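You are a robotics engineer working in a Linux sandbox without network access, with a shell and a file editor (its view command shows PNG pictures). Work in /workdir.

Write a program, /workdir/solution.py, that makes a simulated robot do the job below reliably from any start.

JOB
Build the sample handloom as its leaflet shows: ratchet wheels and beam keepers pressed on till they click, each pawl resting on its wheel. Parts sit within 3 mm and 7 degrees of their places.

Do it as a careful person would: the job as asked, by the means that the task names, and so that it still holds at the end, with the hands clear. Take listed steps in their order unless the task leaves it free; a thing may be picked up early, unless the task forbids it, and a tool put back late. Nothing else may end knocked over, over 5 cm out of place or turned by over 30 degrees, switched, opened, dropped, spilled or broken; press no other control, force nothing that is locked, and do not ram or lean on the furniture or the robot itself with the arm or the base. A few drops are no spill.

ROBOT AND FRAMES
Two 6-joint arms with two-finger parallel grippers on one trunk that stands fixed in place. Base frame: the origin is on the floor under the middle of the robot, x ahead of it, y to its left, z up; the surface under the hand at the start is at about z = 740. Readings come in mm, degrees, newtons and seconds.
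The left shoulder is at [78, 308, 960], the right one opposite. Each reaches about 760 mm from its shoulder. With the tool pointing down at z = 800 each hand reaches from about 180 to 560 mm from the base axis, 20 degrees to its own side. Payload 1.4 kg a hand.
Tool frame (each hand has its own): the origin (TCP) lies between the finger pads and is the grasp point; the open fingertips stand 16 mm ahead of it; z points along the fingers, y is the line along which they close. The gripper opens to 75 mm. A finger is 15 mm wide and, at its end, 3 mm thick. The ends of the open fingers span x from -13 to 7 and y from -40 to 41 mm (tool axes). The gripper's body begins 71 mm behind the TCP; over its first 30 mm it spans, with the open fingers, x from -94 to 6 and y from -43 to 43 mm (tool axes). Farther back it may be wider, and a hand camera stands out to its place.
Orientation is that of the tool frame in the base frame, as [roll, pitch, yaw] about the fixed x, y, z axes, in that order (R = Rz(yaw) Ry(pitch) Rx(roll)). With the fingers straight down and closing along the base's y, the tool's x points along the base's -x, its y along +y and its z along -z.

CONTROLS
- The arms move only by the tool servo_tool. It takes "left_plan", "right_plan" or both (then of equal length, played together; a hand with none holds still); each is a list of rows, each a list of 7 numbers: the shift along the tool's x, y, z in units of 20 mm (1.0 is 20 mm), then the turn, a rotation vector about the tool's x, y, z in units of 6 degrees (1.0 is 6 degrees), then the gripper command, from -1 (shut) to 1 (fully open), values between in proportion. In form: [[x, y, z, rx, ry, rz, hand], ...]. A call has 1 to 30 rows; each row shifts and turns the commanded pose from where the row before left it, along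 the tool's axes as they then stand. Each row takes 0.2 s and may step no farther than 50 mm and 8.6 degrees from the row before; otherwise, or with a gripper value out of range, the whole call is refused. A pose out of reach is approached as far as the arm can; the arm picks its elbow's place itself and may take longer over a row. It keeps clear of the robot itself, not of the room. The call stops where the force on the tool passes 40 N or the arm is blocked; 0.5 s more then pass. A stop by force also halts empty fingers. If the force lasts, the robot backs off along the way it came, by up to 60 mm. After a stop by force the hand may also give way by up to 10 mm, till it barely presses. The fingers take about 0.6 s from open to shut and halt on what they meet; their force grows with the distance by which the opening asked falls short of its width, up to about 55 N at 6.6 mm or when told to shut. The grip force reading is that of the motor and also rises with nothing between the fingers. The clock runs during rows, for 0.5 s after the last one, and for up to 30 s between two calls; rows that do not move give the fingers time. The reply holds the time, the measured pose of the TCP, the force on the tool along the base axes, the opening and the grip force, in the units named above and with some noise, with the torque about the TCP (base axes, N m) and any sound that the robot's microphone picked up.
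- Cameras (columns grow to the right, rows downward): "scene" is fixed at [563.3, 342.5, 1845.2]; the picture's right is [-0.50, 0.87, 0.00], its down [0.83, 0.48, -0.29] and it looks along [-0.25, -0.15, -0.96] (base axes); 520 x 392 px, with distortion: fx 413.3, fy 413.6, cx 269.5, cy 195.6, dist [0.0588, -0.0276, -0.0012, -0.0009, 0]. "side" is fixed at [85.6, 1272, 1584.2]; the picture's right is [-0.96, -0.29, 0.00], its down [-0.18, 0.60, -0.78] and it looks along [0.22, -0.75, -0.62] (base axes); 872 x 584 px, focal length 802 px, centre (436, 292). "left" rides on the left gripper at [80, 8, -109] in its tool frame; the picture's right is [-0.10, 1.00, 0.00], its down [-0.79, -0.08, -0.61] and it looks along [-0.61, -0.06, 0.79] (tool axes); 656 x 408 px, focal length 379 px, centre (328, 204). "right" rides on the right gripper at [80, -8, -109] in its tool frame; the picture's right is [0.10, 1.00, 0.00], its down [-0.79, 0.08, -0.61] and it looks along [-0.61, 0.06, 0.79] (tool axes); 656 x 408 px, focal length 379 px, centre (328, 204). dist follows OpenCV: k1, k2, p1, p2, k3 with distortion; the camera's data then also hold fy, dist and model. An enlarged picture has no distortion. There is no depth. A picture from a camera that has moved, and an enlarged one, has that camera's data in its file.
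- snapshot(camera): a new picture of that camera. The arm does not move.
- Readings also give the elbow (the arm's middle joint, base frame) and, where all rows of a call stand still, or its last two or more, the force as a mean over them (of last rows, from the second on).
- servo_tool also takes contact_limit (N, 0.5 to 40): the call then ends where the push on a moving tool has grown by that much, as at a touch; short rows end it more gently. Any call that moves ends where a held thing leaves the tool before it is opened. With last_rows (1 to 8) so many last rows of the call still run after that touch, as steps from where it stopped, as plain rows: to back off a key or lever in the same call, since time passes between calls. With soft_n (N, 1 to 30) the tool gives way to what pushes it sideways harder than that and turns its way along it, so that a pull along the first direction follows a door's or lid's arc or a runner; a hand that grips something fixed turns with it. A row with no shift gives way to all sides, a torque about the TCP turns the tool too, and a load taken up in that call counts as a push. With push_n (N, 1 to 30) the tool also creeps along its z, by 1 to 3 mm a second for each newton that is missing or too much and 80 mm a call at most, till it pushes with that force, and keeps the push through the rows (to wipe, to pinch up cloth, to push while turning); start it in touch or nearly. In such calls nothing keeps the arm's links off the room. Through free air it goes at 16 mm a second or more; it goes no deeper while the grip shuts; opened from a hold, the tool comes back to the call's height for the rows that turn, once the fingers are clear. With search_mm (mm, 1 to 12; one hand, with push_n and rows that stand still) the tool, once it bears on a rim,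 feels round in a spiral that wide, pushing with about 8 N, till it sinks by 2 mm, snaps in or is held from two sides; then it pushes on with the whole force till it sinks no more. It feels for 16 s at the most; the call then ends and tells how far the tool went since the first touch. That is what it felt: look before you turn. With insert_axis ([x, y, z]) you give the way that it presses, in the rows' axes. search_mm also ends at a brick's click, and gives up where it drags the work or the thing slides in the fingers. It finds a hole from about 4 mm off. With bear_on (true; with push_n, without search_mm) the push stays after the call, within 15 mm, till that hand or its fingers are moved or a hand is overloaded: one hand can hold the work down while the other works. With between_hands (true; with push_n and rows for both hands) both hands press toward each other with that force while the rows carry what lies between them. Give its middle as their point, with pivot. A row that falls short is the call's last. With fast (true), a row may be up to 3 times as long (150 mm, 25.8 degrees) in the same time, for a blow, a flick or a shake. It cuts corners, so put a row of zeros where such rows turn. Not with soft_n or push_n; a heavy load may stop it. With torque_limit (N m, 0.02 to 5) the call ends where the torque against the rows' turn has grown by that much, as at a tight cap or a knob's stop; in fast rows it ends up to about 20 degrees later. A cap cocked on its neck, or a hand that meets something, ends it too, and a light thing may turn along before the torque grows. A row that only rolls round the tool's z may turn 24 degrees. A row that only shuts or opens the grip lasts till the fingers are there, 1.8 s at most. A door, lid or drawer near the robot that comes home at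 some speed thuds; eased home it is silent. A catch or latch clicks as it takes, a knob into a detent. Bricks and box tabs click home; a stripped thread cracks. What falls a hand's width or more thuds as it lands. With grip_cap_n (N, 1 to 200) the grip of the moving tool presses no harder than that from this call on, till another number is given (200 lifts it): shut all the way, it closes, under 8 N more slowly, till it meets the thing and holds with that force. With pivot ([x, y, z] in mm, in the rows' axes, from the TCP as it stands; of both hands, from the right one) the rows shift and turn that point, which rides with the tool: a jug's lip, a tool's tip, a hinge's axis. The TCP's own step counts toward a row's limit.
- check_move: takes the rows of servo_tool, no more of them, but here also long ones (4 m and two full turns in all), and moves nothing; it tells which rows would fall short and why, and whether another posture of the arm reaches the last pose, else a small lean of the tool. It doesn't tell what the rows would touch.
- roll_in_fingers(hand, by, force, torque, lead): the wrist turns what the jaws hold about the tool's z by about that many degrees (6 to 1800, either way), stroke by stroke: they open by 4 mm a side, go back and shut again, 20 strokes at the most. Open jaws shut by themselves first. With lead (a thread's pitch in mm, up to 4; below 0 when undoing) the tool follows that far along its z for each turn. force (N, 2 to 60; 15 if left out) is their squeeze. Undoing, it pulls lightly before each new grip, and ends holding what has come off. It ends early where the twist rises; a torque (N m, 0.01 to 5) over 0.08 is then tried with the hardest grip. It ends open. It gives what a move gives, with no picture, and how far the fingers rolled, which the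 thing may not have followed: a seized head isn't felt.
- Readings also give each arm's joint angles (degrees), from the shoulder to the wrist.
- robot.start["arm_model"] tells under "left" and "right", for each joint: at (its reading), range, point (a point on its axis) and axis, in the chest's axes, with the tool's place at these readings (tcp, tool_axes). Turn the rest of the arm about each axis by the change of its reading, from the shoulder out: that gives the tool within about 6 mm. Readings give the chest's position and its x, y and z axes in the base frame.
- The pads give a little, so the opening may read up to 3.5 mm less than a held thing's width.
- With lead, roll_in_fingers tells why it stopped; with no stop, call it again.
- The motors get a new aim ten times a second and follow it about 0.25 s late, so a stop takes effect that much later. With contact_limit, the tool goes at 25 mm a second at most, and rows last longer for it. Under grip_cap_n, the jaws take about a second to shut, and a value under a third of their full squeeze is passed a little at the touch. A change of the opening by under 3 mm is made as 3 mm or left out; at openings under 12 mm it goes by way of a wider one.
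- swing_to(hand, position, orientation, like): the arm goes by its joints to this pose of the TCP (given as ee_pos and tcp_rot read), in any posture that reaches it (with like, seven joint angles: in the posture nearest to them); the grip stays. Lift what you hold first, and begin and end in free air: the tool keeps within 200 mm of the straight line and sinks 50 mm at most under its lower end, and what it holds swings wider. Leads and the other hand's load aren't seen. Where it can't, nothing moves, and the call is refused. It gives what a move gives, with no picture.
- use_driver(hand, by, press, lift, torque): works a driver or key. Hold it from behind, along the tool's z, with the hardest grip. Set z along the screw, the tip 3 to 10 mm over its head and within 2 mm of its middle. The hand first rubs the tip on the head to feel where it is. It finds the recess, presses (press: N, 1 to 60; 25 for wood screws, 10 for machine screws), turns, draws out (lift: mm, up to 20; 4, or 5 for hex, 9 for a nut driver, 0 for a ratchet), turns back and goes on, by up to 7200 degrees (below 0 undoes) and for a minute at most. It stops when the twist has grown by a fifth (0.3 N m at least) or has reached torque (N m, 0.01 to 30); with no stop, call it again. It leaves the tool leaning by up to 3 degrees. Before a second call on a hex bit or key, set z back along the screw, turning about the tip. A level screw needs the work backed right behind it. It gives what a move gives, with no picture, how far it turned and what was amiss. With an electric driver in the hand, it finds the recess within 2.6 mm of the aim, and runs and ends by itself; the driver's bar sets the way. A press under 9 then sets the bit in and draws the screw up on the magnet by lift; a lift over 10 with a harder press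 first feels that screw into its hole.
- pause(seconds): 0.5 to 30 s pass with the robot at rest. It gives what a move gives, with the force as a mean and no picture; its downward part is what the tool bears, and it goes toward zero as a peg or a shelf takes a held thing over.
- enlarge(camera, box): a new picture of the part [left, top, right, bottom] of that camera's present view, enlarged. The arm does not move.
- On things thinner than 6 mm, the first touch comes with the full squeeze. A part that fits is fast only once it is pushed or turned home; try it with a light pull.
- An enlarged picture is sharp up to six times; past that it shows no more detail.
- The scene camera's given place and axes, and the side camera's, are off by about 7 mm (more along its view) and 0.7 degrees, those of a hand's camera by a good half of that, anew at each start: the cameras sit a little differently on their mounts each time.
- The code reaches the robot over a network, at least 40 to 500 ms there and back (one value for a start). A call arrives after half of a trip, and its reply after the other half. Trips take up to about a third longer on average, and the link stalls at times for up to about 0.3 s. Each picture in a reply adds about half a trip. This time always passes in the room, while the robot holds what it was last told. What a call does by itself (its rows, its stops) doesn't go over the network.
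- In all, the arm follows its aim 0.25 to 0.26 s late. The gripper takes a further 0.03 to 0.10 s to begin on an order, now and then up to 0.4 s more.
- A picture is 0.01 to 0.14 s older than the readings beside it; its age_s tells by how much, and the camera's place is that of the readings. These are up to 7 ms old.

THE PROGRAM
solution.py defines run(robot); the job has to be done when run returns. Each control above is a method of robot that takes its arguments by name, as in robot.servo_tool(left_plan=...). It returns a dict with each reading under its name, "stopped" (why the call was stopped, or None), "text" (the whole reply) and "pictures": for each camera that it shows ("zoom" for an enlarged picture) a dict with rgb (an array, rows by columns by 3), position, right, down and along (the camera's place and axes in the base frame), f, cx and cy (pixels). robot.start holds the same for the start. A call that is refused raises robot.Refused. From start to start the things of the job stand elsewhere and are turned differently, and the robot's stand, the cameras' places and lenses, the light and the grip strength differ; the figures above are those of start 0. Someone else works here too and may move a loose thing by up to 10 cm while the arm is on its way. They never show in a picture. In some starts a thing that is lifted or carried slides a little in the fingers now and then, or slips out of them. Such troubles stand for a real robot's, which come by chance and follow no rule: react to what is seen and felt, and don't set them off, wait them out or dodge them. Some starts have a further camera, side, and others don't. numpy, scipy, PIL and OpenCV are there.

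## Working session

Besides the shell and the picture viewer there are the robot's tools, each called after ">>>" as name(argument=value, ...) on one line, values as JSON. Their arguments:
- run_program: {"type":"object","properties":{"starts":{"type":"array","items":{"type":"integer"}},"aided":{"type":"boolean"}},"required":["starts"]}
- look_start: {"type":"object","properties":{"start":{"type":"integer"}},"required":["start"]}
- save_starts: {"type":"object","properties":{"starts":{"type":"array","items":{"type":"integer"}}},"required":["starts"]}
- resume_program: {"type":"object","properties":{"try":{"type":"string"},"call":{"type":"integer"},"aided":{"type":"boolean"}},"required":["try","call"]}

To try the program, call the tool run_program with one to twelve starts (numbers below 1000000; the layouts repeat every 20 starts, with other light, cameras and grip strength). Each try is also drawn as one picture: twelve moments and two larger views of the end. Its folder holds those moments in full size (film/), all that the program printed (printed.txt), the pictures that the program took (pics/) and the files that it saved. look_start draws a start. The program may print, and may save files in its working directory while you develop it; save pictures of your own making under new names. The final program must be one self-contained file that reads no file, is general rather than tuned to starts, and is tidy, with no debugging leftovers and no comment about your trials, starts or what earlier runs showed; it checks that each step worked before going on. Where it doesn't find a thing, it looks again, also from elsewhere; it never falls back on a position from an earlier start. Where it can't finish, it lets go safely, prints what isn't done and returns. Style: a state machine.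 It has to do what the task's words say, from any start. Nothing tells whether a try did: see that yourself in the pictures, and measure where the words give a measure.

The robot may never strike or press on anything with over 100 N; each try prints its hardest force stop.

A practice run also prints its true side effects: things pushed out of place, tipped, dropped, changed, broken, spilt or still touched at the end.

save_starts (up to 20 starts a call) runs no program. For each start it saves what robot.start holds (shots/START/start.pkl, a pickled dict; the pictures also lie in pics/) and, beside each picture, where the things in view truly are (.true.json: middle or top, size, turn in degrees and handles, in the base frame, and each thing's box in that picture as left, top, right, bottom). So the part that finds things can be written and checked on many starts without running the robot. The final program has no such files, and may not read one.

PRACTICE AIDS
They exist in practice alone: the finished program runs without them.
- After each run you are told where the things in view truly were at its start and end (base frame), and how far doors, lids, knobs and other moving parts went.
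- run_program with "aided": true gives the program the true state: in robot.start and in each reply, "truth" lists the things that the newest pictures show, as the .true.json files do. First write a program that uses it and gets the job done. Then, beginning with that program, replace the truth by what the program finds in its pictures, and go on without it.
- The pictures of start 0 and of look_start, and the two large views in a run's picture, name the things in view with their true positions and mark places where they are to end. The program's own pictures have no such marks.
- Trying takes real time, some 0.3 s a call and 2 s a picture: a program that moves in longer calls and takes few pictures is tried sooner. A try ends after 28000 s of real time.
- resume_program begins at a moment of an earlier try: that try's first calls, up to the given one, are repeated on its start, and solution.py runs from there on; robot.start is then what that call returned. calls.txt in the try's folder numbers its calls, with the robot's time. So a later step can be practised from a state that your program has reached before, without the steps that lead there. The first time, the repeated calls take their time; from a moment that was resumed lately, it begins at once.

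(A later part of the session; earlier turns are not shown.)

```bash
cd /workdir; cat src/0_head.py src/a_geom.py src/b_models.py
```

```text
import functools
import itertools
import math

import cv2
import numpy as np
from scipy.optimize import least_squares
from scipy.spatial import ConvexHull
from scipy.spatial.transform import Rotation

# ---------------------------------------------------------------- geometry

X, Y, Z = np.eye(3)


def unit(v):
    v = np.asarray(v, float)
    return v / np.linalg.norm(v, axis=-1, keepdims=True)


def rot(vector):
    """Rotation matrix of a rotation vector in radians."""
    return cv2.Rodrigues(np.asarray(vector, float))[0]


def turn(axis, degrees):
    return rot(np.asarray(axis, float) * math.radians(degrees))


def turns(axis, degrees):
    """Rotation matrices about one axis, for many angles."""
    K, a = np.cross(np.eye(3), axis), np.radians(degrees)[..., None, None]
    return np.eye(3) + np.sin(a) * K + (1 - np.cos(a)) * (K @ K)


def rotvec(R):
    return Rotation.from_matrix(R[..., :3, :3]).as_rotvec()


def angle(R):
    return math.degrees(math.acos(min(1.0, max(-1.0, (R[0, 0] + R[1, 1] + R[2, 2] - 1) / 2))))


def pose(p=(0, 0, 0), R=None):
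    T = np.eye(4)
    T[:3, 3] = p
    if R is not None:
        T[:3, :3] = R
    return T


def flat(x, y, z, yaw=0.0):
    return pose((x, y, z), turn(Z, yaw))


def spun(axis, degrees):
    return pose(R=turn(axis, degrees))


def inv(T):
    return pose(-T[:3, :3].T @ T[:3, 3], T[:3, :3].T)


def apply(T, points):
    """Points as carried by a pose, or by each of a stack of poses."""
    moved = np.asarray(points, float) @ np.swapaxes(T[..., :3, :3], -1, -2)
    return moved + (T[:3, 3] if T.ndim == 2 else T[:, None, :3, 3])


def shifted(T, by):
    moved = T.copy()
    moved[..., :3, 3] += by
    return moved


def twist(step, pivot):
    """The motion that turns by step[3:] about pivot and shifts by step[:3]."""
    R = rot(step[3:])
    return pose(pivot - R @ pivot + step[:3], R)


def untwist(T, pivot):
    return np.r_[apply(T, pivot) - pivot, rotvec(T)]


def between(A, B, share):
    return pose(A[:3, 3] + share * (B[:3, 3] - A[:3, 3]),
                rot(share * rotvec(B[:3, :3] @ A[:3, :3].T)) @ A[:3, :3])


def apart(A, B):
    """Distance in mm and angle in degrees between two poses."""
    return float(np.linalg.norm(A[:3, 3] - B[:3, 3])), angle(A[:3, :3].T @ B[:3, :3])


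def line(A, B, step, degrees=3.0):
    """Poses on the straight way from A to B, without A."""
    distance, turned = apart(A, B)
    count = max(1, math.ceil(distance / step), math.ceil(turned / degrees))
    return np.array([between(A, B, (k + 1) / count) for k in range(count)])


def heading(T):
    return math.degrees(math.atan2(T[1, 0], T[0, 0]))


class Solid:
    """A convex piece: its planes (inside where n.p <= d), corners and edges, and whether these show."""

    def __init__(self, corners, colour, seen=True):
        hull = ConvexHull(corners)
        _, first = np.unique(hull.equations.round(4) + 0.0, axis=0, return_index=True)
        self.normals, self.offsets = hull.equations[first, :3], -hull.equations[first, 3]
        self.corners, self.colour, self.seen, self.round = hull.points[hull.vertices], colour, seen, None
        on = np.abs(self.corners @ self.normals.T - self.offsets) < 1e-2
        self.lines = [(self.corners[i], self.corners[j]) for i in range(len(on)) for j in range(i)
                      if (on[i] & on[j]).sum() > 1]


def box(xs, ys, zs, colour, seen=True):
    return Solid([(x, y, z) for x in xs for y in ys for z in zs], colour, seen)


def ring(centre, axis, radius, count):
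    """Points on a circle, and their tangents."""
    u, v = np.roll(axis, 1), np.roll(axis, 2)
    a = np.arange(count)[:, None] * 2 * math.pi / count
    return centre + radius * (np.cos(a) * u + np.sin(a) * v), np.cos(a) * v - np.sin(a) * u


def rod(centre, axis, span, radius, colour):
    ends = [np.asarray(centre, float) + axis * s for s in span]
    solid = Solid(np.vstack([ring(e, axis, radius, 12)[0] for e in ends]), colour, seen=False)
    solid.round = (ends, axis, radius)
    return solid


def along(a, b, spacing):
    """Points on a line, and their tangents."""
    count = max(1, int(round(np.linalg.norm(b - a) / spacing)))
    return a + (b - a) * (np.arange(count)[:, None] + 0.5) / count, np.tile(unit(b - a), (count, 1))


class Shape:
    """A union of convex solids, with points along the edges that a camera can see.

    holes and lines add edges, fringe is the doubtful zone round it in a picture, and berth the room
    that anything else must leave it."""

    def __init__(self, solids, holes=(), lines=(), spacing=2.0, fringe=-0.3, berth=0.0):
        self.solids, self.spacing, self.fringe, self.berth = solids, spacing, fringe, berth
        self.normals = np.vstack([s.normals for s in solids])
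        self.offsets = np.concatenate([s.offsets for s in solids])
        self.starts = np.cumsum([0] + [len(s.offsets) for s in solids[:-1]])
        self.corners = np.vstack([s.corners for s in solids])
        self.low, self.high = self.corners.min(0), self.corners.max(0)
        self.middle, self.reach = (self.low + self.high) / 2, np.linalg.norm(self.high - self.low) / 2
        rims = [(e, s.round[1], s.round[2]) for s in solids if s.round for e in s.round[0]]
        marks = [along(a, b, spacing) for s in solids if s.seen for a, b in s.lines]
        marks += [ring(c, axis, r, max(16, int(6.3 * r / spacing))) for c, axis, r in rims]
        points, tangents = (np.vstack([m[k] for m in marks] + [np.zeros((0, 3))]) for k in (0, 1))
        keep = self.creased(points, tangents)
        marks = [(points[keep], tangents[keep])] + [ring(np.array(c, float), axis, r, 24) for c, axis, r in holes]
        marks += [along(np.array(a), np.array(b), spacing) for a, b in lines]
        self.points, self.tangents = (np.vstack([m[k] for m in marks]) for k in (0, 1))

    def probes(self):
        """Points on its corners and edges, to feel for collisions with."""
        spread = []
        for solid in self.solids:
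            spacing = max(np.linalg.norm(np.ptp(solid.corners, axis=0)) / 9, 4.5)
            spread += [solid.corners] + [along(a, b, spacing)[0] for a, b in solid.lines
                                         if np.linalg.norm(b - a) > 1.4 * spacing]
        points = np.vstack(spread)
        points = points[np.unique(points // 1.5, axis=0, return_index=True)[1]]
        return points[self.depth(points) > -0.2]

    def depth(self, points):
        """About how far each point lies outside the shape; below zero inside."""
        return np.maximum.reduceat(points @ self.normals.T - self.offsets, self.starts, axis=1).min(1)

    def creased(self, points, tangents):
        """Tells the true edges from seams between solids that lie flush."""
        u = unit(np.cross(tangents, [0.31, 0.53, 0.79]))
        v = np.cross(tangents, u)
        inside = sum(self.depth(points + 0.3 * (math.cos(a) * u + math.sin(a) * v)) < 0
                     for a in np.arange(16) * math.pi / 8 + 0.01)
        return (np.abs(inside - 8) > 1) & (inside < 15)

    def outline(self, eye):
        """Edge points and tangents as seen from eye, with the flanks of round solids."""
        marks = [(self.points, self.tangents)]
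        for (a, b), axis, radius in (s.round for s in self.solids if s.round):
            out = eye - a - axis * ((eye - a) @ axis)
            far = np.linalg.norm(out)
            if far > 1.5 * radius:
                for side in (-1, 1):
                    off = radius / far * (out * radius / far
                                          + side * np.cross(axis, out) * math.sqrt(1 - (radius / far) ** 2))
                    marks.append(along(a + off, b + off, self.spacing))
        return np.vstack([m[0] for m in marks]), np.vstack([m[1] for m in marks])

    def hit(self, eye, rays, grow=0.0):
        """Where along each ray the shape is first met (inf if never), and on which solid."""
        slope = (rays @ self.normals.T).astype(np.float32)
        slope[np.abs(slope) < 1e-7] = 1e-7
        at = (self.offsets + grow - self.normals @ eye).astype(np.float32) / slope
        enter = np.maximum.reduceat(np.where(slope < 0, at, -np.inf), self.starts, axis=1)
        leave = np.minimum.reduceat(np.where(slope > 0, at, np.inf), self.starts, axis=1)
        enter = np.where((enter < leave) & (leave > 0), enter, np.inf)
        return enter.min(1), enter.argmin(1)


# ---------------------------------------------------------------- the kit

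TABLE = 740.0
ANY, WOOD, TAN, SIDE, BROWN, GREY, RED, YELLOW, WHITE, BLUE, CRIMSON, METAL = range(12)


def tint(green, blue, slant, long, narrow):
    """A colour as an ellipse in the plane of log(G/R) and log(B/R)."""
    way = unit([slant, 1.0])
    return [green, blue, way[0] / long, way[1] / long, way[1] / narrow, -way[0] / narrow]


PALETTE = np.array([
    [0] * 6, tint(-0.38, -0.88, 0.42, 0.42, 0.10), tint(-0.29, -0.70, 0.42, 0.38, 0.10),
    tint(-0.54, -1.25, 0.28, 0.70, 0.15), tint(-0.24, -0.38, 0.45, 0.36, 0.13),
    tint(-0.04, -0.08, 0.45, 0.30, 0.12), tint(-0.92, -1.35, 0.55, 0.50, 0.18),
    tint(-0.28, -2.10, 0.03, 0.90, 0.20), tint(-0.09, -0.22, 0.50, 0.28, 0.10),
    tint(0.35, 0.85, 0.55, 0.45, 0.14), tint(-1.30, -1.45, 0.70, 0.55, 0.22), [0] * 6])
SHADES = {WHITE: 1, GREY: -1, BROWN: -1}

ORIGIN = (0, 0, 0)


def mirrored(make):
    return [make(s) for s in (-1, 1)]


def base_shape():
    """The origin is the middle of the top; x runs along the grooves."""
    deep = (-14, 0)
    solids = [box((-160, 160), (-105, 105), (-22, -14), WOOD), box((-160, 160), (-53.5, 53.5), deep, WOOD)]
    for s in (-1, 1):
        solids += [box((-160, 160), (s * 91.5, s * 105), deep, WOOD), box((-160, 160), (s * 74.5, s * 78.5), deep, WOOD)]
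        solids += mirrored(lambda t: box((t * 145.5, t * 160), (s * 78.5, s * 91.5), deep, WOOD))
        solids += mirrored(lambda t: box((t * 12.5, t * 160), (s * 53.5, s * 74.5), deep, WOOD))
    return Shape(solids)


def comb(xs, half, lows, highs, colour):
    return [box(xs[i:i + 2], (-half, half), zs, colour) for i, zs in enumerate(zip(lows, highs))]


def side_shape(pinned):
    xs = [-145, -133.6, -122.4, -91.6, -78.4, -60, -46.5, -23.5, 60, 78.4, 91.6, 122.4, 133.6, 145]
    tops = [80, 62, 80, 48.6, 80, 105, 97, 105, 80, 48.6, 80, 62, 80]
    pins = mirrored(lambda s: rod((s * 42, 0, 88), Y, (-26, -6), 3.9, METAL)) if pinned else []
    return Shape(comb(xs, 6, [0] * 13, tops, SIDE) + pins)


def beam_shape(yarn):
    """x runs from the steel stub to the knob."""
    core = [((-110, -94.8), 4, METAL), ((-94.8, 92.6), 6, WOOD), ((-77.5, 77.5), 15, WOOD), ((92.6, 107.6), 16.9, WOOD)]
    return Shape([rod(ORIGIN, X, *piece) for piece in core + yarn])


def prism(outline, zs, colour):
    return Solid([(x, y, z) for x, y in outline for z in zs], colour)


def wheel_shape():
    def corners(k, radius, half):
        return [(radius * math.cos(a), radius * math.sin(a)) for a in np.radians([22.5 * k - half, 22.5 * k + half])]
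    teeth = [prism(corners(k, 20, 8) + corners(k, 22, 3.2), (-7, 7), GREY) for k in range(16)]
    core = prism([c for k in range(16) for c in corners(k, 20, 8)], (-7, 7), GREY)
    return Shape([core] + teeth, holes=mirrored(lambda s: ((0, 0, 7 * s), Z, 4.6)), spacing=1.5)


def pawl_shape():
    """The origin is the middle of the hole; x runs to the tip."""
    shank = prism([(4, 7.5), (4, -7.5), (52, 4.8), (52, -4.8), (54.7, 0)], (-5, 5), RED)
    return Shape([rod(ORIGIN, Z, (-5, 5), 9, RED), shank], holes=mirrored(lambda s: ((0, 0, 5 * s), Z, 4.3)), spacing=1.5)


def tray_solids(ys):
    rim = (5.5, 15.5)
    return ([box((-160, 160), ys, (0, 5.5), TAN), box((-160, 160), (ys[0], ys[0] + 5), rim, TAN),
             box((-160, 160), (ys[1] - 5, ys[1]), rim, TAN)]
            + mirrored(lambda s: box((s * 155, s * 160), (ys[0] + 5, ys[1] - 5), rim, TAN)))


def frame_tray_shape():
    solids = tray_solids((-250.5, 35.5))
    for s in (-1, 1):
        solids += [box((s * 37, s * 53), ys, (5.5, 23), TAN)
                   for ys in ((-197, -191.5), (-180.5, -149.5), (-138.5, -107.5), (-96.5, -50.5), (-37.5, -6.5), (6.5, 20))]
        solids += [box((s * 105.5, s * 139), (-229, -191), (5.5, 27), TAN)]
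    return Shape(solids, spacing=3)


def fittings_tray_shape():
    solids = tray_solids((-128, 148)) + [box((-125, 125), (-111.3, -85), (5.5, 26.5), TAN)]
    for ys in ((28, 41.5), (54.5, 105.5), (118.5, 131)):
        solids += mirrored(lambda s: box((s * 81, s * 89), ys, (5.5, 37.5), TAN))
    return Shape(solids, spacing=3)


SHAPES = {
    'table': Shape([box((-200, 1200), (-900, 1200), (-30, 0), ANY, seen=False)]),
    'leaflet': Shape([Solid([(x, y, z) for x, z in ((0, 0), (150, 258), (190, 0)) for y in (-210, 210)], WHITE)],
                     spacing=6, berth=12),
    'base': base_shape(),
    'frame tray': frame_tray_shape(),
    'fittings tray': fittings_tray_shape(),
    'plain side': side_shape(False),
    'pinned side': side_shape(True),
    'rail': Shape(comb([-103, -92, -78, 78, 92, 103], 5, [0, 18, 0, 18, 0], [44] * 5, WOOD)),
    'post': Shape([box((-12, 12), (-10, 10), (0, 34.5), WOOD), box((-12, 12), (-10, 2), (34.5, 110), WOOD)]
                  + mirrored(lambda s: box((s * 5.6, s * 12), (2, 10), (34.5, 110), WOOD))),
    'heddle': Shape([box((-61.5, 61.5), (-5, 5), zs, BROWN) for zs in ((0, 12.5), (77.3, 90))]
                    + mirrored(lambda s: box((s * 52, s * 61.5), (-5, 5), (12.5, 77.3), BROWN))
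                    + [box((-55, 55), (-1, 1), (5, 85), METAL, seen=False)]),
    'cloth beam': beam_shape([((-60, 60), 17, WHITE)]),
    'warp beam': beam_shape([((24 * k - 60, 24 * k - 36), 20, (BLUE, CRIMSON)[k % 2]) for k in range(5)]),
    'shuttle': Shape([box((-100, 100), (-10.8, 10.8), (-5, 5), WOOD),
                      Solid([(s * x, t * y, u * z) for x, y, z in ((53.5, 10.8, 6.5), (50.5, 13.5, 6.5), (50.5, 10.8, 9.5))
                             for s in (-1, 1) for t in (-1, 1) for u in (-1, 1)], YELLOW)]),
    'wheel': wheel_shape(),
    'pawl': pawl_shape(),
    'keeper': Shape([box((-15, 15), (-7.5, 7.5), (0, 12), BROWN), box((-6, 6), (-6, 6), (-17, 0), BROWN)], spacing=1.0),
}

# The heights at which parts can rest on the things that hold them.
FLOORS = {'base': 0.0, 'frame tray': 5.5, 'fittings tray': 5.5}

# Where the parts are packed, in the frame of their tray.
PACKING = {
    'frame tray': [('plain side', flat(0, 0, 9)), ('pinned side', flat(0, -44, 9)), ('rail', flat(0, -102, 9)),
                   ('rail', flat(0, -144, 9)), ('heddle', flat(0, -186, 9)),
                   ('post', flat(-122, -210, 9, 90)), ('post', flat(122, -210, 9, 90))],
    'fittings tray': [('cloth beam', flat(0, 112, 32)), ('warp beam', flat(0, 48, 32)), ('shuttle', flat(0, 0, 15.5))]
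    + [('wheel', flat(x, -50, 13)) for x in (-115, -45)] + [('pawl', flat(x, -50, 11)) for x in (8, 86)]
    + [('keeper', flat(x, -98, 27)) for x in (-105, -35, 35, 105)],
}
```

```bash
cd /workdir; cat src/c_vision.py
```

```text
# ---------------------------------------------------------------- seeing

class Thing:
    """A shape with a pose in the base frame; holder is the tray or base that it rests on."""

    def __init__(self, name, shape, T, holder=None):
        self.name, self.shape, self.T, self.holder = name, shape, T, holder


class View:
    """A picture with the pose T of its camera (x right, y down, z ahead)."""

    def __init__(self, picture, T):
        self.T, self.f = T, picture['f']
        self.centre = np.array([picture['cx'], picture['cy']]) - 0.5
        self.rgb = cv2.GaussianBlur(picture['rgb'].astype(np.float32), (0, 0), 0.7)
        self.size = np.array(self.rgb.shape[1::-1])

    @property
    def eye(self):
        return self.T[:3, 3]

    def project(self, points):
        local = (np.asarray(points, float) - self.eye) @ self.T[:3, :3]
        return self.centre + self.f * local[..., :2] / np.maximum(local[..., 2:], 1.0), local[..., 2]

    def rays(self, pixels):
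        flat_part = (np.asarray(pixels, float) - self.centre) / self.f
        return np.concatenate([flat_part, np.ones_like(flat_part[..., :1])], -1) @ self.T[:3, :3].T

    def on_level(self, pixels, z):
        rays = self.rays(pixels)
        return self.eye + rays * (z - self.eye[2]) / rays[..., 2:]

    def shows(self, pixels, border=3):
        return ((pixels > border) & (pixels < self.size - 1 - border)).all(-1)

    def sample(self, pixels):
        return cv2.remap(self.rgb, pixels.astype(np.float32), None, cv2.INTER_LINEAR,
                         borderMode=cv2.BORDER_REPLICATE)


def cast(eye, rays, things, grow=lambda thing: 0.0):
    """For each ray: where it first meets one of the things, and the colour there."""
    nearest, colours = np.full(len(rays), np.inf), np.zeros(len(rays), int)
    ways = unit(rays)
    for thing in things:
        R = thing.T[:3, :3]
        local_eye = (eye - thing.T[:3, 3]) @ R
        to_middle = R @ (thing.shape.middle - local_eye)
        near = np.flatnonzero(to_middle @ to_middle - (ways @ to_middle) ** 2 < (thing.shape.reach + 3) ** 2)
        if len(near):
            at, solid = thing.shape.hit(local_eye, rays[near] @ R, grow(thing))
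            closer = (at < nearest[near]) & (at > 0)
            nearest[near[closer]] = at[closer]
            colours[near[closer]] = np.array([s.colour for s in thing.shape.solids])[solid[closer]]
    return nearest, colours


def chroma(rgb):
    """Hue and saturation as two numbers that shadows hardly change."""
    logs = np.log(rgb + 6.0)
    return logs[..., 1:] - logs[..., :1]


def likeness(rgb, colour):
    """From 0 to 1: how well rgb fits a colour of the palette."""
    model = PALETTE[colour]
    off = chroma(rgb) - model[..., :2]
    first = (off * model[..., 2:4]).sum(-1)
    second = (off * model[..., 4:6]).sum(-1)
    return np.exp(-0.5 * (first ** 2 + second ** 2))


class Freedom:
    """An uncertain motion of some things and views; each column of basis is one sigma of it."""

    def __init__(self, members, pivot, shift, tilt, axes=np.eye(3)):
        self.members, self.pivot = list(members), np.array(pivot, float)
        sigmas = np.r_[np.broadcast_to(shift, 3), np.radians(np.broadcast_to(tilt, 3))]
        self.basis = (np.kron(np.eye(2), axes) * sigmas)[:, sigmas > 0]

    def move(self, amounts):
        motion = twist(self.basis @ amounts, self.pivot)
        for member in self.members:
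            member.T = motion @ member.T

    def speeds(self, points):
        """How each point moves with each column: points by 3 by columns."""
        arms = (points - self.pivot)[:, None, :]
        return (self.basis[:3].T + np.cross(self.basis[3:].T, arms)).transpose(0, 2, 1)


class Marks:
    """Points on the edges of one thing that a view shows, and the edges found across them."""

    PEAKS = 6

    def __init__(self, view, thing, scene, most):
        self.view, self.thing, self.scene = view, thing, scene
        points, tangents = thing.shape.outline(apply(inv(thing.T), view.eye))
        points, tangents = apply(thing.T, points), tangents @ thing.T[:3, :3].T
        pixels, depth = view.project(points)
        ahead = view.project(points + 0.1 * tangents)[0] - pixels
        pace = np.linalg.norm(ahead, axis=1) * 10 * thing.shape.spacing
        keep = np.flatnonzero((depth > 40) & view.shows(pixels) & (pace > 0.25 * thing.shape.spacing * view.f / depth))
        keep = keep[(keep * 0.618034) % 1 < pace[keep] / 4]
        keep = keep[(keep * 0.414214) % 1 < 3 * most / max(len(keep), 1)]
        first = cast(view.eye, points[keep] - view.eye, scene, lambda t: -0.1 if t is thing else t.shape.fringe)[0]
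        keep = keep[first > 1 - 1.0 / depth[keep]]
        keep = keep[(keep * 0.732051) % 1 < most / max(len(keep), 1)]
        self.points, self.pixels, self.depth = points[keep], pixels[keep], depth[keep]
        self.tangent = unit(ahead[keep]) if len(keep) else ahead[keep]
        self.normal = self.tangent[:, ::-1] * [-1, 1]
        self.noise = np.hypot(0.6, 0.2 * view.f / self.depth)

    def pull(self):
        """Pixels across the edge for each mm that a point moves."""
        back = -(self.normal * (self.pixels - self.view.centre)).sum(1, keepdims=True)
        return np.hstack([self.normal * self.view.f, back]) / self.depth[:, None] @ self.view.T[:3, :3].T

    def slopes(self, freedoms):
        pull, columns = self.pull(), []
        for freedom in freedoms:
            sign = (self.thing in freedom.members) - (self.view in freedom.members)
            columns.append(sign * np.einsum('ni,nik->nk', pull, freedom.speeds(self.points)))
        return np.hstack(columns)

    def search(self, reach):
        """Finds the likeliest edges up to reach pixels to either side of each point."""
        view, reach = self.view, int(reach) + 4
        steps = np.arange(-reach, reach + 1)
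        line = self.pixels[:, None] + steps[:, None] * self.normal[:, None]
        rgb = sum(view.sample(line + k * self.tangent[:, None]) for k in (-3, -1, 1, 3)) / 4
        change = np.linalg.norm(rgb[:, 2:] - rgb[:, :-2], axis=2)
        strength = (change / (rgb[:, 1:-1].mean(2) + 30))[:, 2:-2]
        left, middle, right = change[:, 1:-3], change[:, 2:-2], change[:, 3:-1]
        weight = strength ** 2 / (strength ** 2 + 0.07 ** 2) * (0.7 + 0.3 * np.minimum(strength / 0.4, 1))
        weight *= (middle > left) & (middle >= right) & view.shows(line[:, 3:-3])
        self.sides = [cast(view.eye, view.rays(self.pixels + k * self.normal), self.scene)[1] for k in (-2.5, 2.5)]
        for colours, beside in zip(self.sides, (rgb[:, :-6], rgb[:, 6:])):
            weight *= 0.12 + 0.88 * likeness(beside, colours[:, None])
        offset = steps[3:-3] + 0.5 * (left - right) / np.minimum(left - 2 * middle + right, -1e-3)
        best = np.argsort(-weight * (1.3 - np.abs(steps[3:-3]) / reach), axis=1)[:, :self.PEAKS]
        self.offsets, self.weights = (np.take_along_axis(a, best, 1) for a in (offset, weight))


class Fit:
    """Moves the freedoms till the things' edges lie on the edges in the views.

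    scene holds everything that may hide an edge; support tells afterwards, for each thing, the share
    of its edge points that found an edge, and count how many of them were in view."""

    ALIKE = 5.0

    def __init__(self, views, things, scene, freedoms, starts=48, most=260):
        self.freedoms = freedoms
        self.cuts = np.cumsum([0] + [f.basis.shape[1] for f in freedoms])
        self.amounts, self.spread = np.zeros(self.cuts[-1]), np.eye(self.cuts[-1])
        self.support, self.count, self.score = dict.fromkeys(things, 0.0), dict.fromkeys(things, 0), 0.0
        for scale, tries in ((1.0, starts), (0.25, starts // 4), (0.0, 0)):
            self.marks = [m for m in (Marks(v, t, scene, most) for v in views for t in things) if len(m.points)]
            if self.marks:
                self.settle(scale, tries + 1)

    def settle(self, scale, tries):
        slopes = [m.slopes(self.freedoms) for m in self.marks]
        for marks, J in zip(self.marks, slopes):
            doubt = np.percentile(np.linalg.norm(J, axis=1), 85)
            marks.search(np.clip(3 * scale * doubt + 4 * marks.noise.mean(), 5, 110))
        J = np.vstack(slopes)
        offsets, weights, noise = (np.concatenate([getattr(m, a) for m in self.marks]).astype(np.float32)
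                                   for a in ('offsets', 'weights', 'noise'))
        doubt = scale * np.linalg.norm(J, axis=1)

        def match(steps, width):
            miss = offsets - (steps @ J.T).astype(np.float32)[:, :, None]
            near = weights * np.exp(-0.5 * np.minimum((miss / width[:, None].astype(np.float32)) ** 2, 50))
            total = near.sum(2)
            merit = np.log1p(near.max(2) / 0.15).sum(1) / self.ALIKE - 0.5 * ((self.amounts + steps) ** 2).sum(1)
            return (near * miss).sum(2) / (total + 1e-9), total / (total + 0.15), merit

        steps = np.random.default_rng(0).normal(size=(8 * tries, J.shape[1])) * scale
        steps = steps[np.argsort(-match(steps, noise + 0.3 * doubt)[2])[:tries]]
        steps[0] = 0
        for stage, share in enumerate((0.35, 0.25, 0.18, 0.12, 0.08, 0.05, 0.03, 0.015, 0, 0, 0)):
            width = 1.3 * noise + share * doubt
            miss, trust, merit = match(steps, width)
            if stage in (4, 7):
                best = np.argsort(-merit)[:max(1, len(steps) // 2)]
                steps, miss, trust = steps[best], miss[best], trust[best]
            weighted = (trust / (self.ALIKE * (0.7 * width) ** 2))[:, None, :] * J.T
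            firm = weighted @ J + np.eye(J.shape[1])
            steps = steps + np.linalg.solve(firm, weighted @ miss[:, :, None] - (self.amounts + steps)[:, :, None])[..., 0]
        miss, trust, merit = match(steps, 1.3 * noise)
        best = merit.argmax()
        self.amounts, self.spread, self.score = self.amounts + steps[best], np.linalg.inv(firm[best]), merit[best]
        for freedom, amounts in zip(self.freedoms, np.split(steps[best], self.cuts[1:-1])):
            freedom.move(amounts)
        cuts = np.cumsum([len(m.points) for m in self.marks])[:-1]
        for marks, misses, trusts in zip(self.marks, np.split(miss[best], cuts), np.split(trust[best], cuts)):
            marks.miss, marks.trust = misses, trusts
        for thing in self.support:
            found = np.concatenate([m.trust > 0.55 for m in self.marks if m.thing is thing] + [[]])
            self.support[thing], self.count[thing] = found.sum() / max(len(found), 1), len(found)

    def share(self, things):
        """The support of some things together."""
        return sum(self.support[t] * self.count[t] for t in things) / max(sum(self.count[t] for t in things), 1)

    def doubt(self, thing, other, point):
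        """Covariance of where a point of thing lies against other."""
        speeds = np.hstack([((thing in f.members) - (other in f.members)) * f.speeds(np.array([point]))[0]
                            for f in self.freedoms])
        return speeds @ self.spread @ speeds.T




def stencil(group, T, eye, level, cell, half):
    """The colours of a group of shapes at the pose T, as the eye sees them against a level, round T."""
    labels = np.zeros((2 * half + 1, 2 * half + 1), np.uint8)
    solids = [(apply(T @ local, s.corners), s.colour) for shape, local in group for s in shape.solids]
    for corners, colour in sorted(solids, key=lambda s: s[0][:, 2].max()):
        cells = ((eye + (corners - eye) * (level - eye[2]) / (corners[:, 2:] - eye[2]) - T[:3, 3])[:, :2] / cell + half)
        cv2.fillConvexPoly(labels, cv2.convexHull((cells * 8).astype(np.int32)), int(colour), shift=3)
    return labels


def hunt(view, group, screens, centre, span, cell, yaws, count):
    """Scores and poses of the likeliest places, by its colours, of a group of shapes that stands level.

    It is sought up to span from centre in x and y, wherever the screens don't hide the view."""
    corners = np.vstack([apply(local, shape.corners) for shape, local in group])
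    half = int(1.25 * np.linalg.norm(corners, axis=1).max() / cell) + 4
    level = centre[2] + corners[:, 2].mean()
    steps = [cell * np.arange(-n, n + 1) for n in (np.array(span) / cell).astype(int) + half]
    points = np.stack(np.broadcast_arrays(centre[0] + steps[0], centre[1] + steps[1][:, None], level), -1)
    pixels, depth = view.project(points)
    seen = view.shows(pixels) & (depth > 40)
    seen[seen] = cast(view.eye, points[seen] - view.eye, screens, lambda t: max(t.shape.fringe, 0))[0] > 1
    rgb = view.sample(pixels)
    colours = {s.colour for shape, _ in group for s in shape.solids} - {ANY, METAL}
    light = np.log((rgb.mean(2) + 5) / (np.median(rgb.mean(2)[seen]) + 5)) if seen.any() else 0.0
    votes = {c: likeness(rgb, c) * (np.clip(4 * SHADES[c] * light - 0.6, 0, 1) if c in SHADES else 1) for c in colours}
    votes = {c: ((vote - 0.4) * seen).astype(np.float32) for c, vote in votes.items()}
    found = []
    for yaw in yaws:
        labels = stencil(group, flat(*centre, yaw), view.eye, level, cell, half)
        rim = cv2.dilate(labels, np.ones((3, 3), np.uint8), iterations=3) * (labels == 0)
        score, total = 0.0, 0.0
        for colour in colours:
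            for sign, cells in ((1, labels == colour), (-2, rim == colour)):
                if cells.any():
                    kernel = cells.astype(np.float32) * np.float32(sign / math.sqrt(cells.sum()))
                    score, total = score + cv2.matchTemplate(votes[colour], kernel, cv2.TM_CCORR), total + np.abs(kernel).sum()
        peaks = np.argwhere(score >= cv2.dilate(score, np.ones((7, 7), np.uint8)))
        for i, j in peaks[np.argsort(-score[tuple(peaks.T)])[:count]]:
            found.append((2 * score[i, j] / total, flat(*points[i + half, j + half, :2], centre[2], yaw)))
    best = []
    for score, T in sorted(found, key=lambda f: -f[0]):
        if len(best) < count and all(apart(T, other)[0] > 6 * cell or apart(T, other)[1] > 40 for _, other in best):
            best.append((score, T))
    return best
```

```bash
cd /workdir; cat src/d_arm.py src/e_plan.py
```

```text
# ---------------------------------------------------------------- the arms

OPEN = 75.0
TIP = np.array([0, 0, 16.0])
WRIST = np.array([-44, 0, -166.3])
DOWN = np.diag([-1.0, 1, -1])
UPPER_ARM, FOREARM, WRIST_DROP = np.array([0, 0, 264.0]), np.array([-60, 0, 245.0]), np.array([0, 0, 74.0])
LOWEST, HIGHEST = np.array([-120, -85, 22, -87, -85, -116]), np.array([120, 115, 170, 87, 85, 116])


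def finger_shape(s):
    """In the tool's axes, with the pad on the plane y = 0."""
    def cut(back, thick):
        return [(x, s * y, 15.8 - back) for x in (6.1, -5.5 - 0.84 * back) for y in (0.04 * back - 0.4, thick)]
    cuts = [cut(0, 2.3), cut(28, 7.0), cut(52, 17.1), cut(72, 25.6)]
    lines = [(cuts[0][0], cuts[0][1]), (cuts[0][1], cuts[1][1]), (cuts[1][1], cuts[2][1]), (cut(8, 0)[2], cuts[2][2])]
    solids = [Solid(a + b, GREY, seen=False) for a, b in ((cuts[0], cuts[1]), (cuts[1], cuts[3]))]
    return Shape(solids + [box((-94, 6), (0, s * 26), (-71, -54), GREY, seen=False)],
                 lines=lines, spacing=1.5, fringe=1.0)


def robot_shape(solids, berth=8.0):
    return Shape(solids, fringe=4.0, berth=berth, spacing=6)


FINGERS = mirrored(finger_shape)
PALM = robot_shape([box((-94, 6), (-43, 43), (-86, -60), ANY)], berth=3.0)
HAND = robot_shape([rod((-44, 0, 0), Z, (-200, -86), 30, ANY), box((-100, -70), (-22, 22), (-125, -86), ANY),
                    box((-14, 75), (-12, 12), (-131, -116), ANY), box((70, 106), (-22, 22), (-140, -103), ANY)], berth=6.0)
LINKS = [robot_shape([rod(ORIGIN, Z, (0, 295), 36, ANY)]),
         robot_shape([rod((-45, 0, 0), Z, (-30, 275), 44, ANY)]),
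         robot_shape([box((-35, 35), (-40, 40), (-45, 32), ANY), rod((0, 0, -74), X, (20, 100), 34, ANY)])]
TRUNK = Shape([box((-70, 160), (-440, 440), (810, 860), ANY)], spacing=8, berth=5.0)
SHOULDERS = robot_shape([rod((-15, 0, 0), Z, (860, 1500), 30, ANY)]
                        + mirrored(lambda s: rod((65, s * 300, 0), Z, (860, 1000), 55, ANY)))


def frames(q):
    """For rows of joint angles: the poses of upper arm, forearm, wrist and tool, from the arm's foot."""
    T = np.tile(np.eye(4), (4, len(q), 1, 1))
    swing = turns(Z, q[:, 0])
    R = [swing @ turns(Y, pitch) for pitch in (q[:, 1], q[:, 1:3].sum(1), q[:, 1:4].sum(1) - 180)]
    T[:, :, :3, :3] = R + [R[2] @ turns(X, q[:, 4]) @ turns(Z, q[:, 5]) @ DOWN]
    T[0, :, :3, 3] = swing @ (20 * X)
    for k, reach in enumerate((R[0] @ UPPER_ARM, R[1] @ FOREARM, -R[2] @ WRIST_DROP - T[3, :, :3, :3] @ WRIST)):
        T[k + 1, :, :3, 3] = T[k, :, :3, 3] + reach
    return T


def angles(T):
    """Joint angles for a stack of tool poses given from the arm's foot; nan where out of reach."""
    wrist = T[:, :3, 3] + T[:, :3, :3] @ WRIST
    swing = np.degrees(np.arctan2(wrist[:, 1], wrist[:, 0]))
    R = turns(Z, -swing) @ T[:, :3, :3] @ DOWN
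    pitch, roll, spin = np.arctan2(R[:, 0, 2], R[:, 2, 2]), np.arcsin(-R[:, 1, 2].clip(-1, 1)), np.arctan2(*R[:, 1, :2].T)
    out = np.hypot(wrist[:, 0], wrist[:, 1]) - 20 + WRIST_DROP[2] * np.sin(pitch)
    up = wrist[:, 2] + WRIST_DROP[2] * np.cos(pitch)
    a, b = UPPER_ARM[2], np.linalg.norm(FOREARM)
    cosine = (out ** 2 + up ** 2 - a * a - b * b) / (2 * a * b)
    bend = np.arccos(np.where(np.abs(cosine) < 1, cosine, np.nan))
    shoulder = np.arctan2(out, up) - np.arctan2(b * np.sin(bend), a + b * np.cos(bend))
    elbow = bend + math.atan2(-FOREARM[0], FOREARM[2])
    return np.column_stack([swing, np.degrees([shoulder, elbow, pitch + math.pi - shoulder - elbow, roll, spin]).T])


def strain(q):
    """Grows as joints near their stops; inf beyond them."""
    room = np.nan_to_num(np.minimum(q - LOWEST, HIGHEST - q), nan=-1)
    return np.where(room.min(-1) > 0, (np.maximum(1 - room / 22, 0) ** 2).sum(-1) * 4, np.inf)


def hand_pieces(tools, opening):
    """The two fingers, the palm and the rest of a hand, each with its poses for a stack of tool poses."""
    half = tools[:, :3, 1] * np.reshape(opening, (-1, 1)) / 2
    return [(FINGERS[0], shifted(tools, -half)), (FINGERS[1], shifted(tools, half)), (PALM, tools), (HAND, tools)]


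def camera_pose(picture):
    u, _, vt = np.linalg.svd(np.array([picture['right'], picture['down'], picture['along']]).T)
    return pose(picture['position'], u @ vt)


class Arm:
    """One arm. All poses are true ones: the readings are put right by what its camera has seen."""

    # Sigmas of the joints' offsets in degrees, and of the foot's shift in mm and its lean in degrees.
    DOUBT = np.array([1.5, 1.5, 1.5, 3, 3, 3, 10, 10, 6, 0.4, 0.4])

    def __init__(self, robot, name):
        self.robot, self.name, self.side = robot, name, 1 if name == 'left' else -1
        self.nominal, self.parked = pose((60, self.side * 300, 960)), np.array([self.side * 95.0, -15, 105, 60, 0, 0])
        self.errors, self.spread = np.zeros(11), np.diag(self.DOUBT ** 2)
        self.sightings, self.local = [], np.eye(4)
        self.load, self.grip, self.asked = None, None, OPEN
        self.read(robot.start)
        self.aim = self.q
        self.mount = inv(self.tool) @ camera_pose(robot.start['pictures'][name])

    def read(self, reply):
        self.reply = reply
        R = Rotation.from_euler('xyz', reply[self.name + '_tcp_rot'], degrees=True).as_matrix()
        self.q = angles((inv(self.nominal) @ pose(reply[self.name + '_ee_pos'], R))[None])[0]
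        self.opening = reply[self.name + '_opening']
        self.force = np.array(reply[self.name + '_contact_force'])
        self.carry()

    def carry(self):
        if self.load:
            self.load.T = self.tool @ self.grip

    def foot(self, errors):
        return self.nominal @ pose(errors[6:9], rot(np.radians([errors[9], errors[10], 0])))

    def links(self, q):
        return self.local @ self.foot(self.errors) @ frames(np.atleast_2d(q) + self.errors[:6])

    def joints(self, T):
        """The readings at which the tool stands at a pose, or at each of a stack of poses."""
        q = angles((inv(self.local @ self.foot(self.errors)) @ T).reshape(-1, 4, 4)) - self.errors[:6]
        return q.reshape(T.shape[:-2] + (6,))

    @property
    def tool(self):
        return self.links(self.q)[3, 0]

    @property
    def aimed(self):
        return self.links(self.aim)[3, 0]

    def pieces(self, q, opening):
        """The arm's shapes, each with its poses for the rows of q: the hand's first, the upper arm last."""
        links = self.links(q)
        return hand_pieces(links[3], opening) + list(zip(LINKS, links))[::-1]

    def body(self, q=None, opening=None):
        pieces = self.pieces(self.q if q is None else q, self.opening if opening is None else opening)
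        return [Thing(self.name + ' arm', shape, T[0]) for shape, T in pieces]

    def camera(self, q, errors):
        return self.foot(errors) @ frames(q[None] + errors[:6])[3, 0] @ self.mount

    def camera_doubt(self):
        """A root of the covariance of where the camera is, as a twist about the TCP."""
        here, pivot = inv(self.camera(self.q, self.errors)), self.tool[:3, 3]
        J = np.array([untwist(self.camera(self.q, self.errors + 0.1 * e) @ here, pivot) * 10 for e in np.eye(11)]).T
        return np.linalg.cholesky(J @ self.spread @ J.T + np.diag(np.r_[[1.5] * 3, [0.005] * 3] ** 2))

    def learn(self, seen, covariance):
        """Takes in one more true pose of the camera, and solves for the arm's errors anew."""
        noise = covariance + np.diag(np.r_[[0.8] * 3, [0.003] * 3] ** 2)
        self.sightings.append((self.q, seen, self.tool[:3, 3], np.linalg.inv(np.linalg.cholesky(noise))))

        def misses(errors):
            return np.concatenate([weight @ untwist(T @ inv(self.camera(q, errors)), pivot)
                                   for q, T, pivot, weight in self.sightings] + [errors / self.DOUBT])
        best = least_squares(misses, self.errors, loss='soft_l1', f_scale=2.0, max_nfev=20)
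        self.errors, self.spread = best.x, np.linalg.inv(best.jac.T @ best.jac)

    def play(self, qs, **options):
        """Runs through rows of joint angles. Tells whether it got to the end without a stop."""
        poses = frames(np.vstack([self.aim, qs]))[3]
        steps = np.linalg.inv(poses[:-1]) @ poses[1:]
        rows = np.column_stack([steps[:, :3, 3] / 20, np.degrees(rotvec(steps)) / 6,
                                np.full(len(steps), 2 * self.asked / OPEN - 1)])
        for first in range(0, len(rows), 30):
            self.read(self.robot.servo_tool(**{self.name + '_plan': rows[first:first + 30].tolist()}, **options))
            if self.reply['stopped']:
                self.aim = self.q
                return False
        self.aim = qs[-1]
        return True

    def follow(self, poses, **options):
        qs = self.joints(np.asarray(poses))
        if not np.isfinite(qs).all():
            raise Setback('the way is out of reach')
        return self.play(qs, **options)

    def slide(self, goal, step=12.0, **options):
        """Moves the aim straight to goal; against something that holds it, the tool stays behind and presses."""
        return self.follow(line(self.aimed, goal, step), **options)

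    def settle(self, goal, within=1.0, tries=4):
        """In free air: goes straight to goal, and trims away what the joints' friction leaves."""
        self.slide(goal)
        for _ in range(tries):
            distance, turned = apart(self.tool, goal)
            if distance < within and turned < 0.5 * within:
                break
            self.aim = self.joints(between(goal, self.tool, 0.8))
            self.slide(goal)

    def relax(self):
        """Brings the aim back to where the tool is, so that it no longer presses."""
        self.slide(self.tool, step=5.0)

    def jaws(self, opening, **options):
        self.asked = float(np.clip(opening, 0, OPEN))
        self.play(np.tile(self.aim, (3, 1)), **options)

    def let_go(self, opening):
        """Opens the fingers and draws them back."""
        self.load = None
        self.jaws(opening)
        self.slide(self.aimed @ pose(-45 * Z), step=8.0)
# ---------------------------------------------------------------- planning

class Setback(Exception):
    """A step did not work out; the text says how."""


def sunk(shape, points):
    """For each set of points in a shape's frame: how far the nearest lies outside it, if that is near."""
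    outside = np.maximum(shape.low - points, points - shape.high).max(-1)
    least = np.maximum(outside.min(1), Obstacles.NEAR)
    i, j = np.nonzero(outside < Obstacles.NEAR)
    if len(i):
        np.minimum.at(least, i, shape.depth(points[i, j]))
    return least


def gaps(shape, other, poses):
    """The room between two shapes, for each pose of the first in the frame of the other."""
    return np.minimum(sunk(other, apply(poses, shape.probes)), sunk(shape, apply(np.linalg.inv(poses), other.probes)))


class Obstacles:
    """Things that stand still while something moves."""

    NEAR = 32.0

    def __init__(self, things):
        self.shapes = [t.shape for t in things]
        self.into = np.array([inv(t.T) for t in things])
        self.middles = np.array([apply(t.T, t.shape.middle) for t in things])
        self.lows, self.highs, self.reaches, self.berths = (
            np.array([getattr(s, a) for s in self.shapes]) for a in ('low', 'high', 'reach', 'berth'))

    def room(self, pieces, most=16.0):
        """For each row of the pieces' poses: the least room, less the berths, and at most most."""
        room = np.full(len(pieces[0][1]), most)
        for shape, poses in pieces:
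            corners = apply(poses, list(itertools.product(*zip(shape.low, shape.high))))
            local = apply(self.into, corners.reshape(-1, 3)).reshape(len(self.shapes), -1, 8, 3)
            theirs = apply(np.linalg.inv(poses), self.middles)
            far = np.maximum(np.maximum(self.lows[:, None] - local.max(2), local.min(2) - self.highs[:, None]).max(-1),
                             (np.maximum(shape.low - theirs, theirs - shape.high).max(-1) - self.reaches).T)
            berths = self.berths + shape.berth
            for k in np.argsort(far.min(1)):
                rows = np.flatnonzero(far[k] - berths[k] < np.where(room > -3, room, -np.inf))
                if len(rows):
                    room[rows] = np.minimum(room[rows], gaps(shape, self.shapes[k], self.into[k] @ poses[rows]) - berths[k])
        return room


class Mover:
    """An arm with its opening and its load, among obstacles."""

    def __init__(self, arm, things, opening, load=None, grip=None):
        self.arm, self.opening, self.load, self.grip = arm, opening, load, grip
        self.obstacles = Obstacles([t for t in things if t is not load])

    def room(self, qs, most=16.0):
        pieces = self.arm.pieces(qs, self.opening)
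        loaded = [(self.load.shape, pieces[2][1] @ self.grip)] if self.load else []
        room = self.obstacles.room(pieces[:-2] + loaded, most)
        return np.minimum(room, self.obstacles.room([(s, T @ pose(90 * Z)) for s, T in pieces[-2:-1]], most))

    def steps(self, a, b, step, degrees):
        """Rows from a to b by the joints, without a."""
        fine = np.linspace(a, b, 9)
        tools = frames(fine)[3]
        way = np.linalg.norm(np.diff(tools[:, :3, 3], axis=0), axis=1).max()
        turned = max(angle(A.T @ B) for A, B in zip(tools[:-1, :3, :3], tools[1:, :3, :3]))
        return np.linspace(a, b, 1 + max(1, math.ceil(8 * max(way / step, turned / degrees))))[1:]

    def route(self, start, goal):
        """Corners of a free way between two sets of joint angles."""
        ends = self.room([start, goal])

        def free(a, b):
            qs = self.steps(a, b, 18, 5)
            away = np.minimum(*(np.abs(qs - end).max(1) + 2 * room for end, room in zip((start, goal), ends)))
            needed = np.minimum(away / 2 - 1.5, 12)
            return all((self.room(qs[part], 12.5) > needed[part]).all()
                       for part in (slice(len(qs) // 2, None, 5), slice(None)))

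        if free(start, goal):
            return [start, goal]
        rng, trees = np.random.default_rng(1), ([[start]], [[goal]])
        for turn_number in range(400):
            grown, other = trees[turn_number % 2], trees[1 - turn_number % 2]
            branch = grown[rng.integers(len(grown)) if turn_number > 12 else 0]
            q = branch[-1] + rng.uniform(0, 0.5) * (other[0][0] - branch[-1]) + rng.normal(size=6) * min(2 + turn_number / 3, 20)
            q = np.clip(q + rng.uniform(0, 1) * np.array([0, -26, -6, 14, 0, 0]), LOWEST, HIGHEST)
            if self.room([q])[0] > 8 and free(branch[-1], q):
                grown.append(branch + [q])
                nearest = min(other, key=lambda b: np.abs(b[-1] - q).sum())
                if free(q, nearest[-1]):
                    corners = grown[-1] + nearest[::-1]
                    return self.straightened(corners if corners[0] is start else corners[::-1], free)
        raise Setback('no free way for the arm')

    @staticmethod
    def straightened(corners, free):
        kept, at = corners[:1], 0
        while at < len(corners) - 1:
            at = next(k for k in range(len(corners) - 1, at, -1) if k == at + 1 or free(corners[at], corners[k]))
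            kept.append(corners[at])
        return kept

    def rows(self, start, goal):
        corners = self.route(start, goal)
        pace = (30, 6) if self.load else (42, 7.5)
        return np.vstack([self.steps(a, b, *pace) for a, b in zip(corners, corners[1:])])
```

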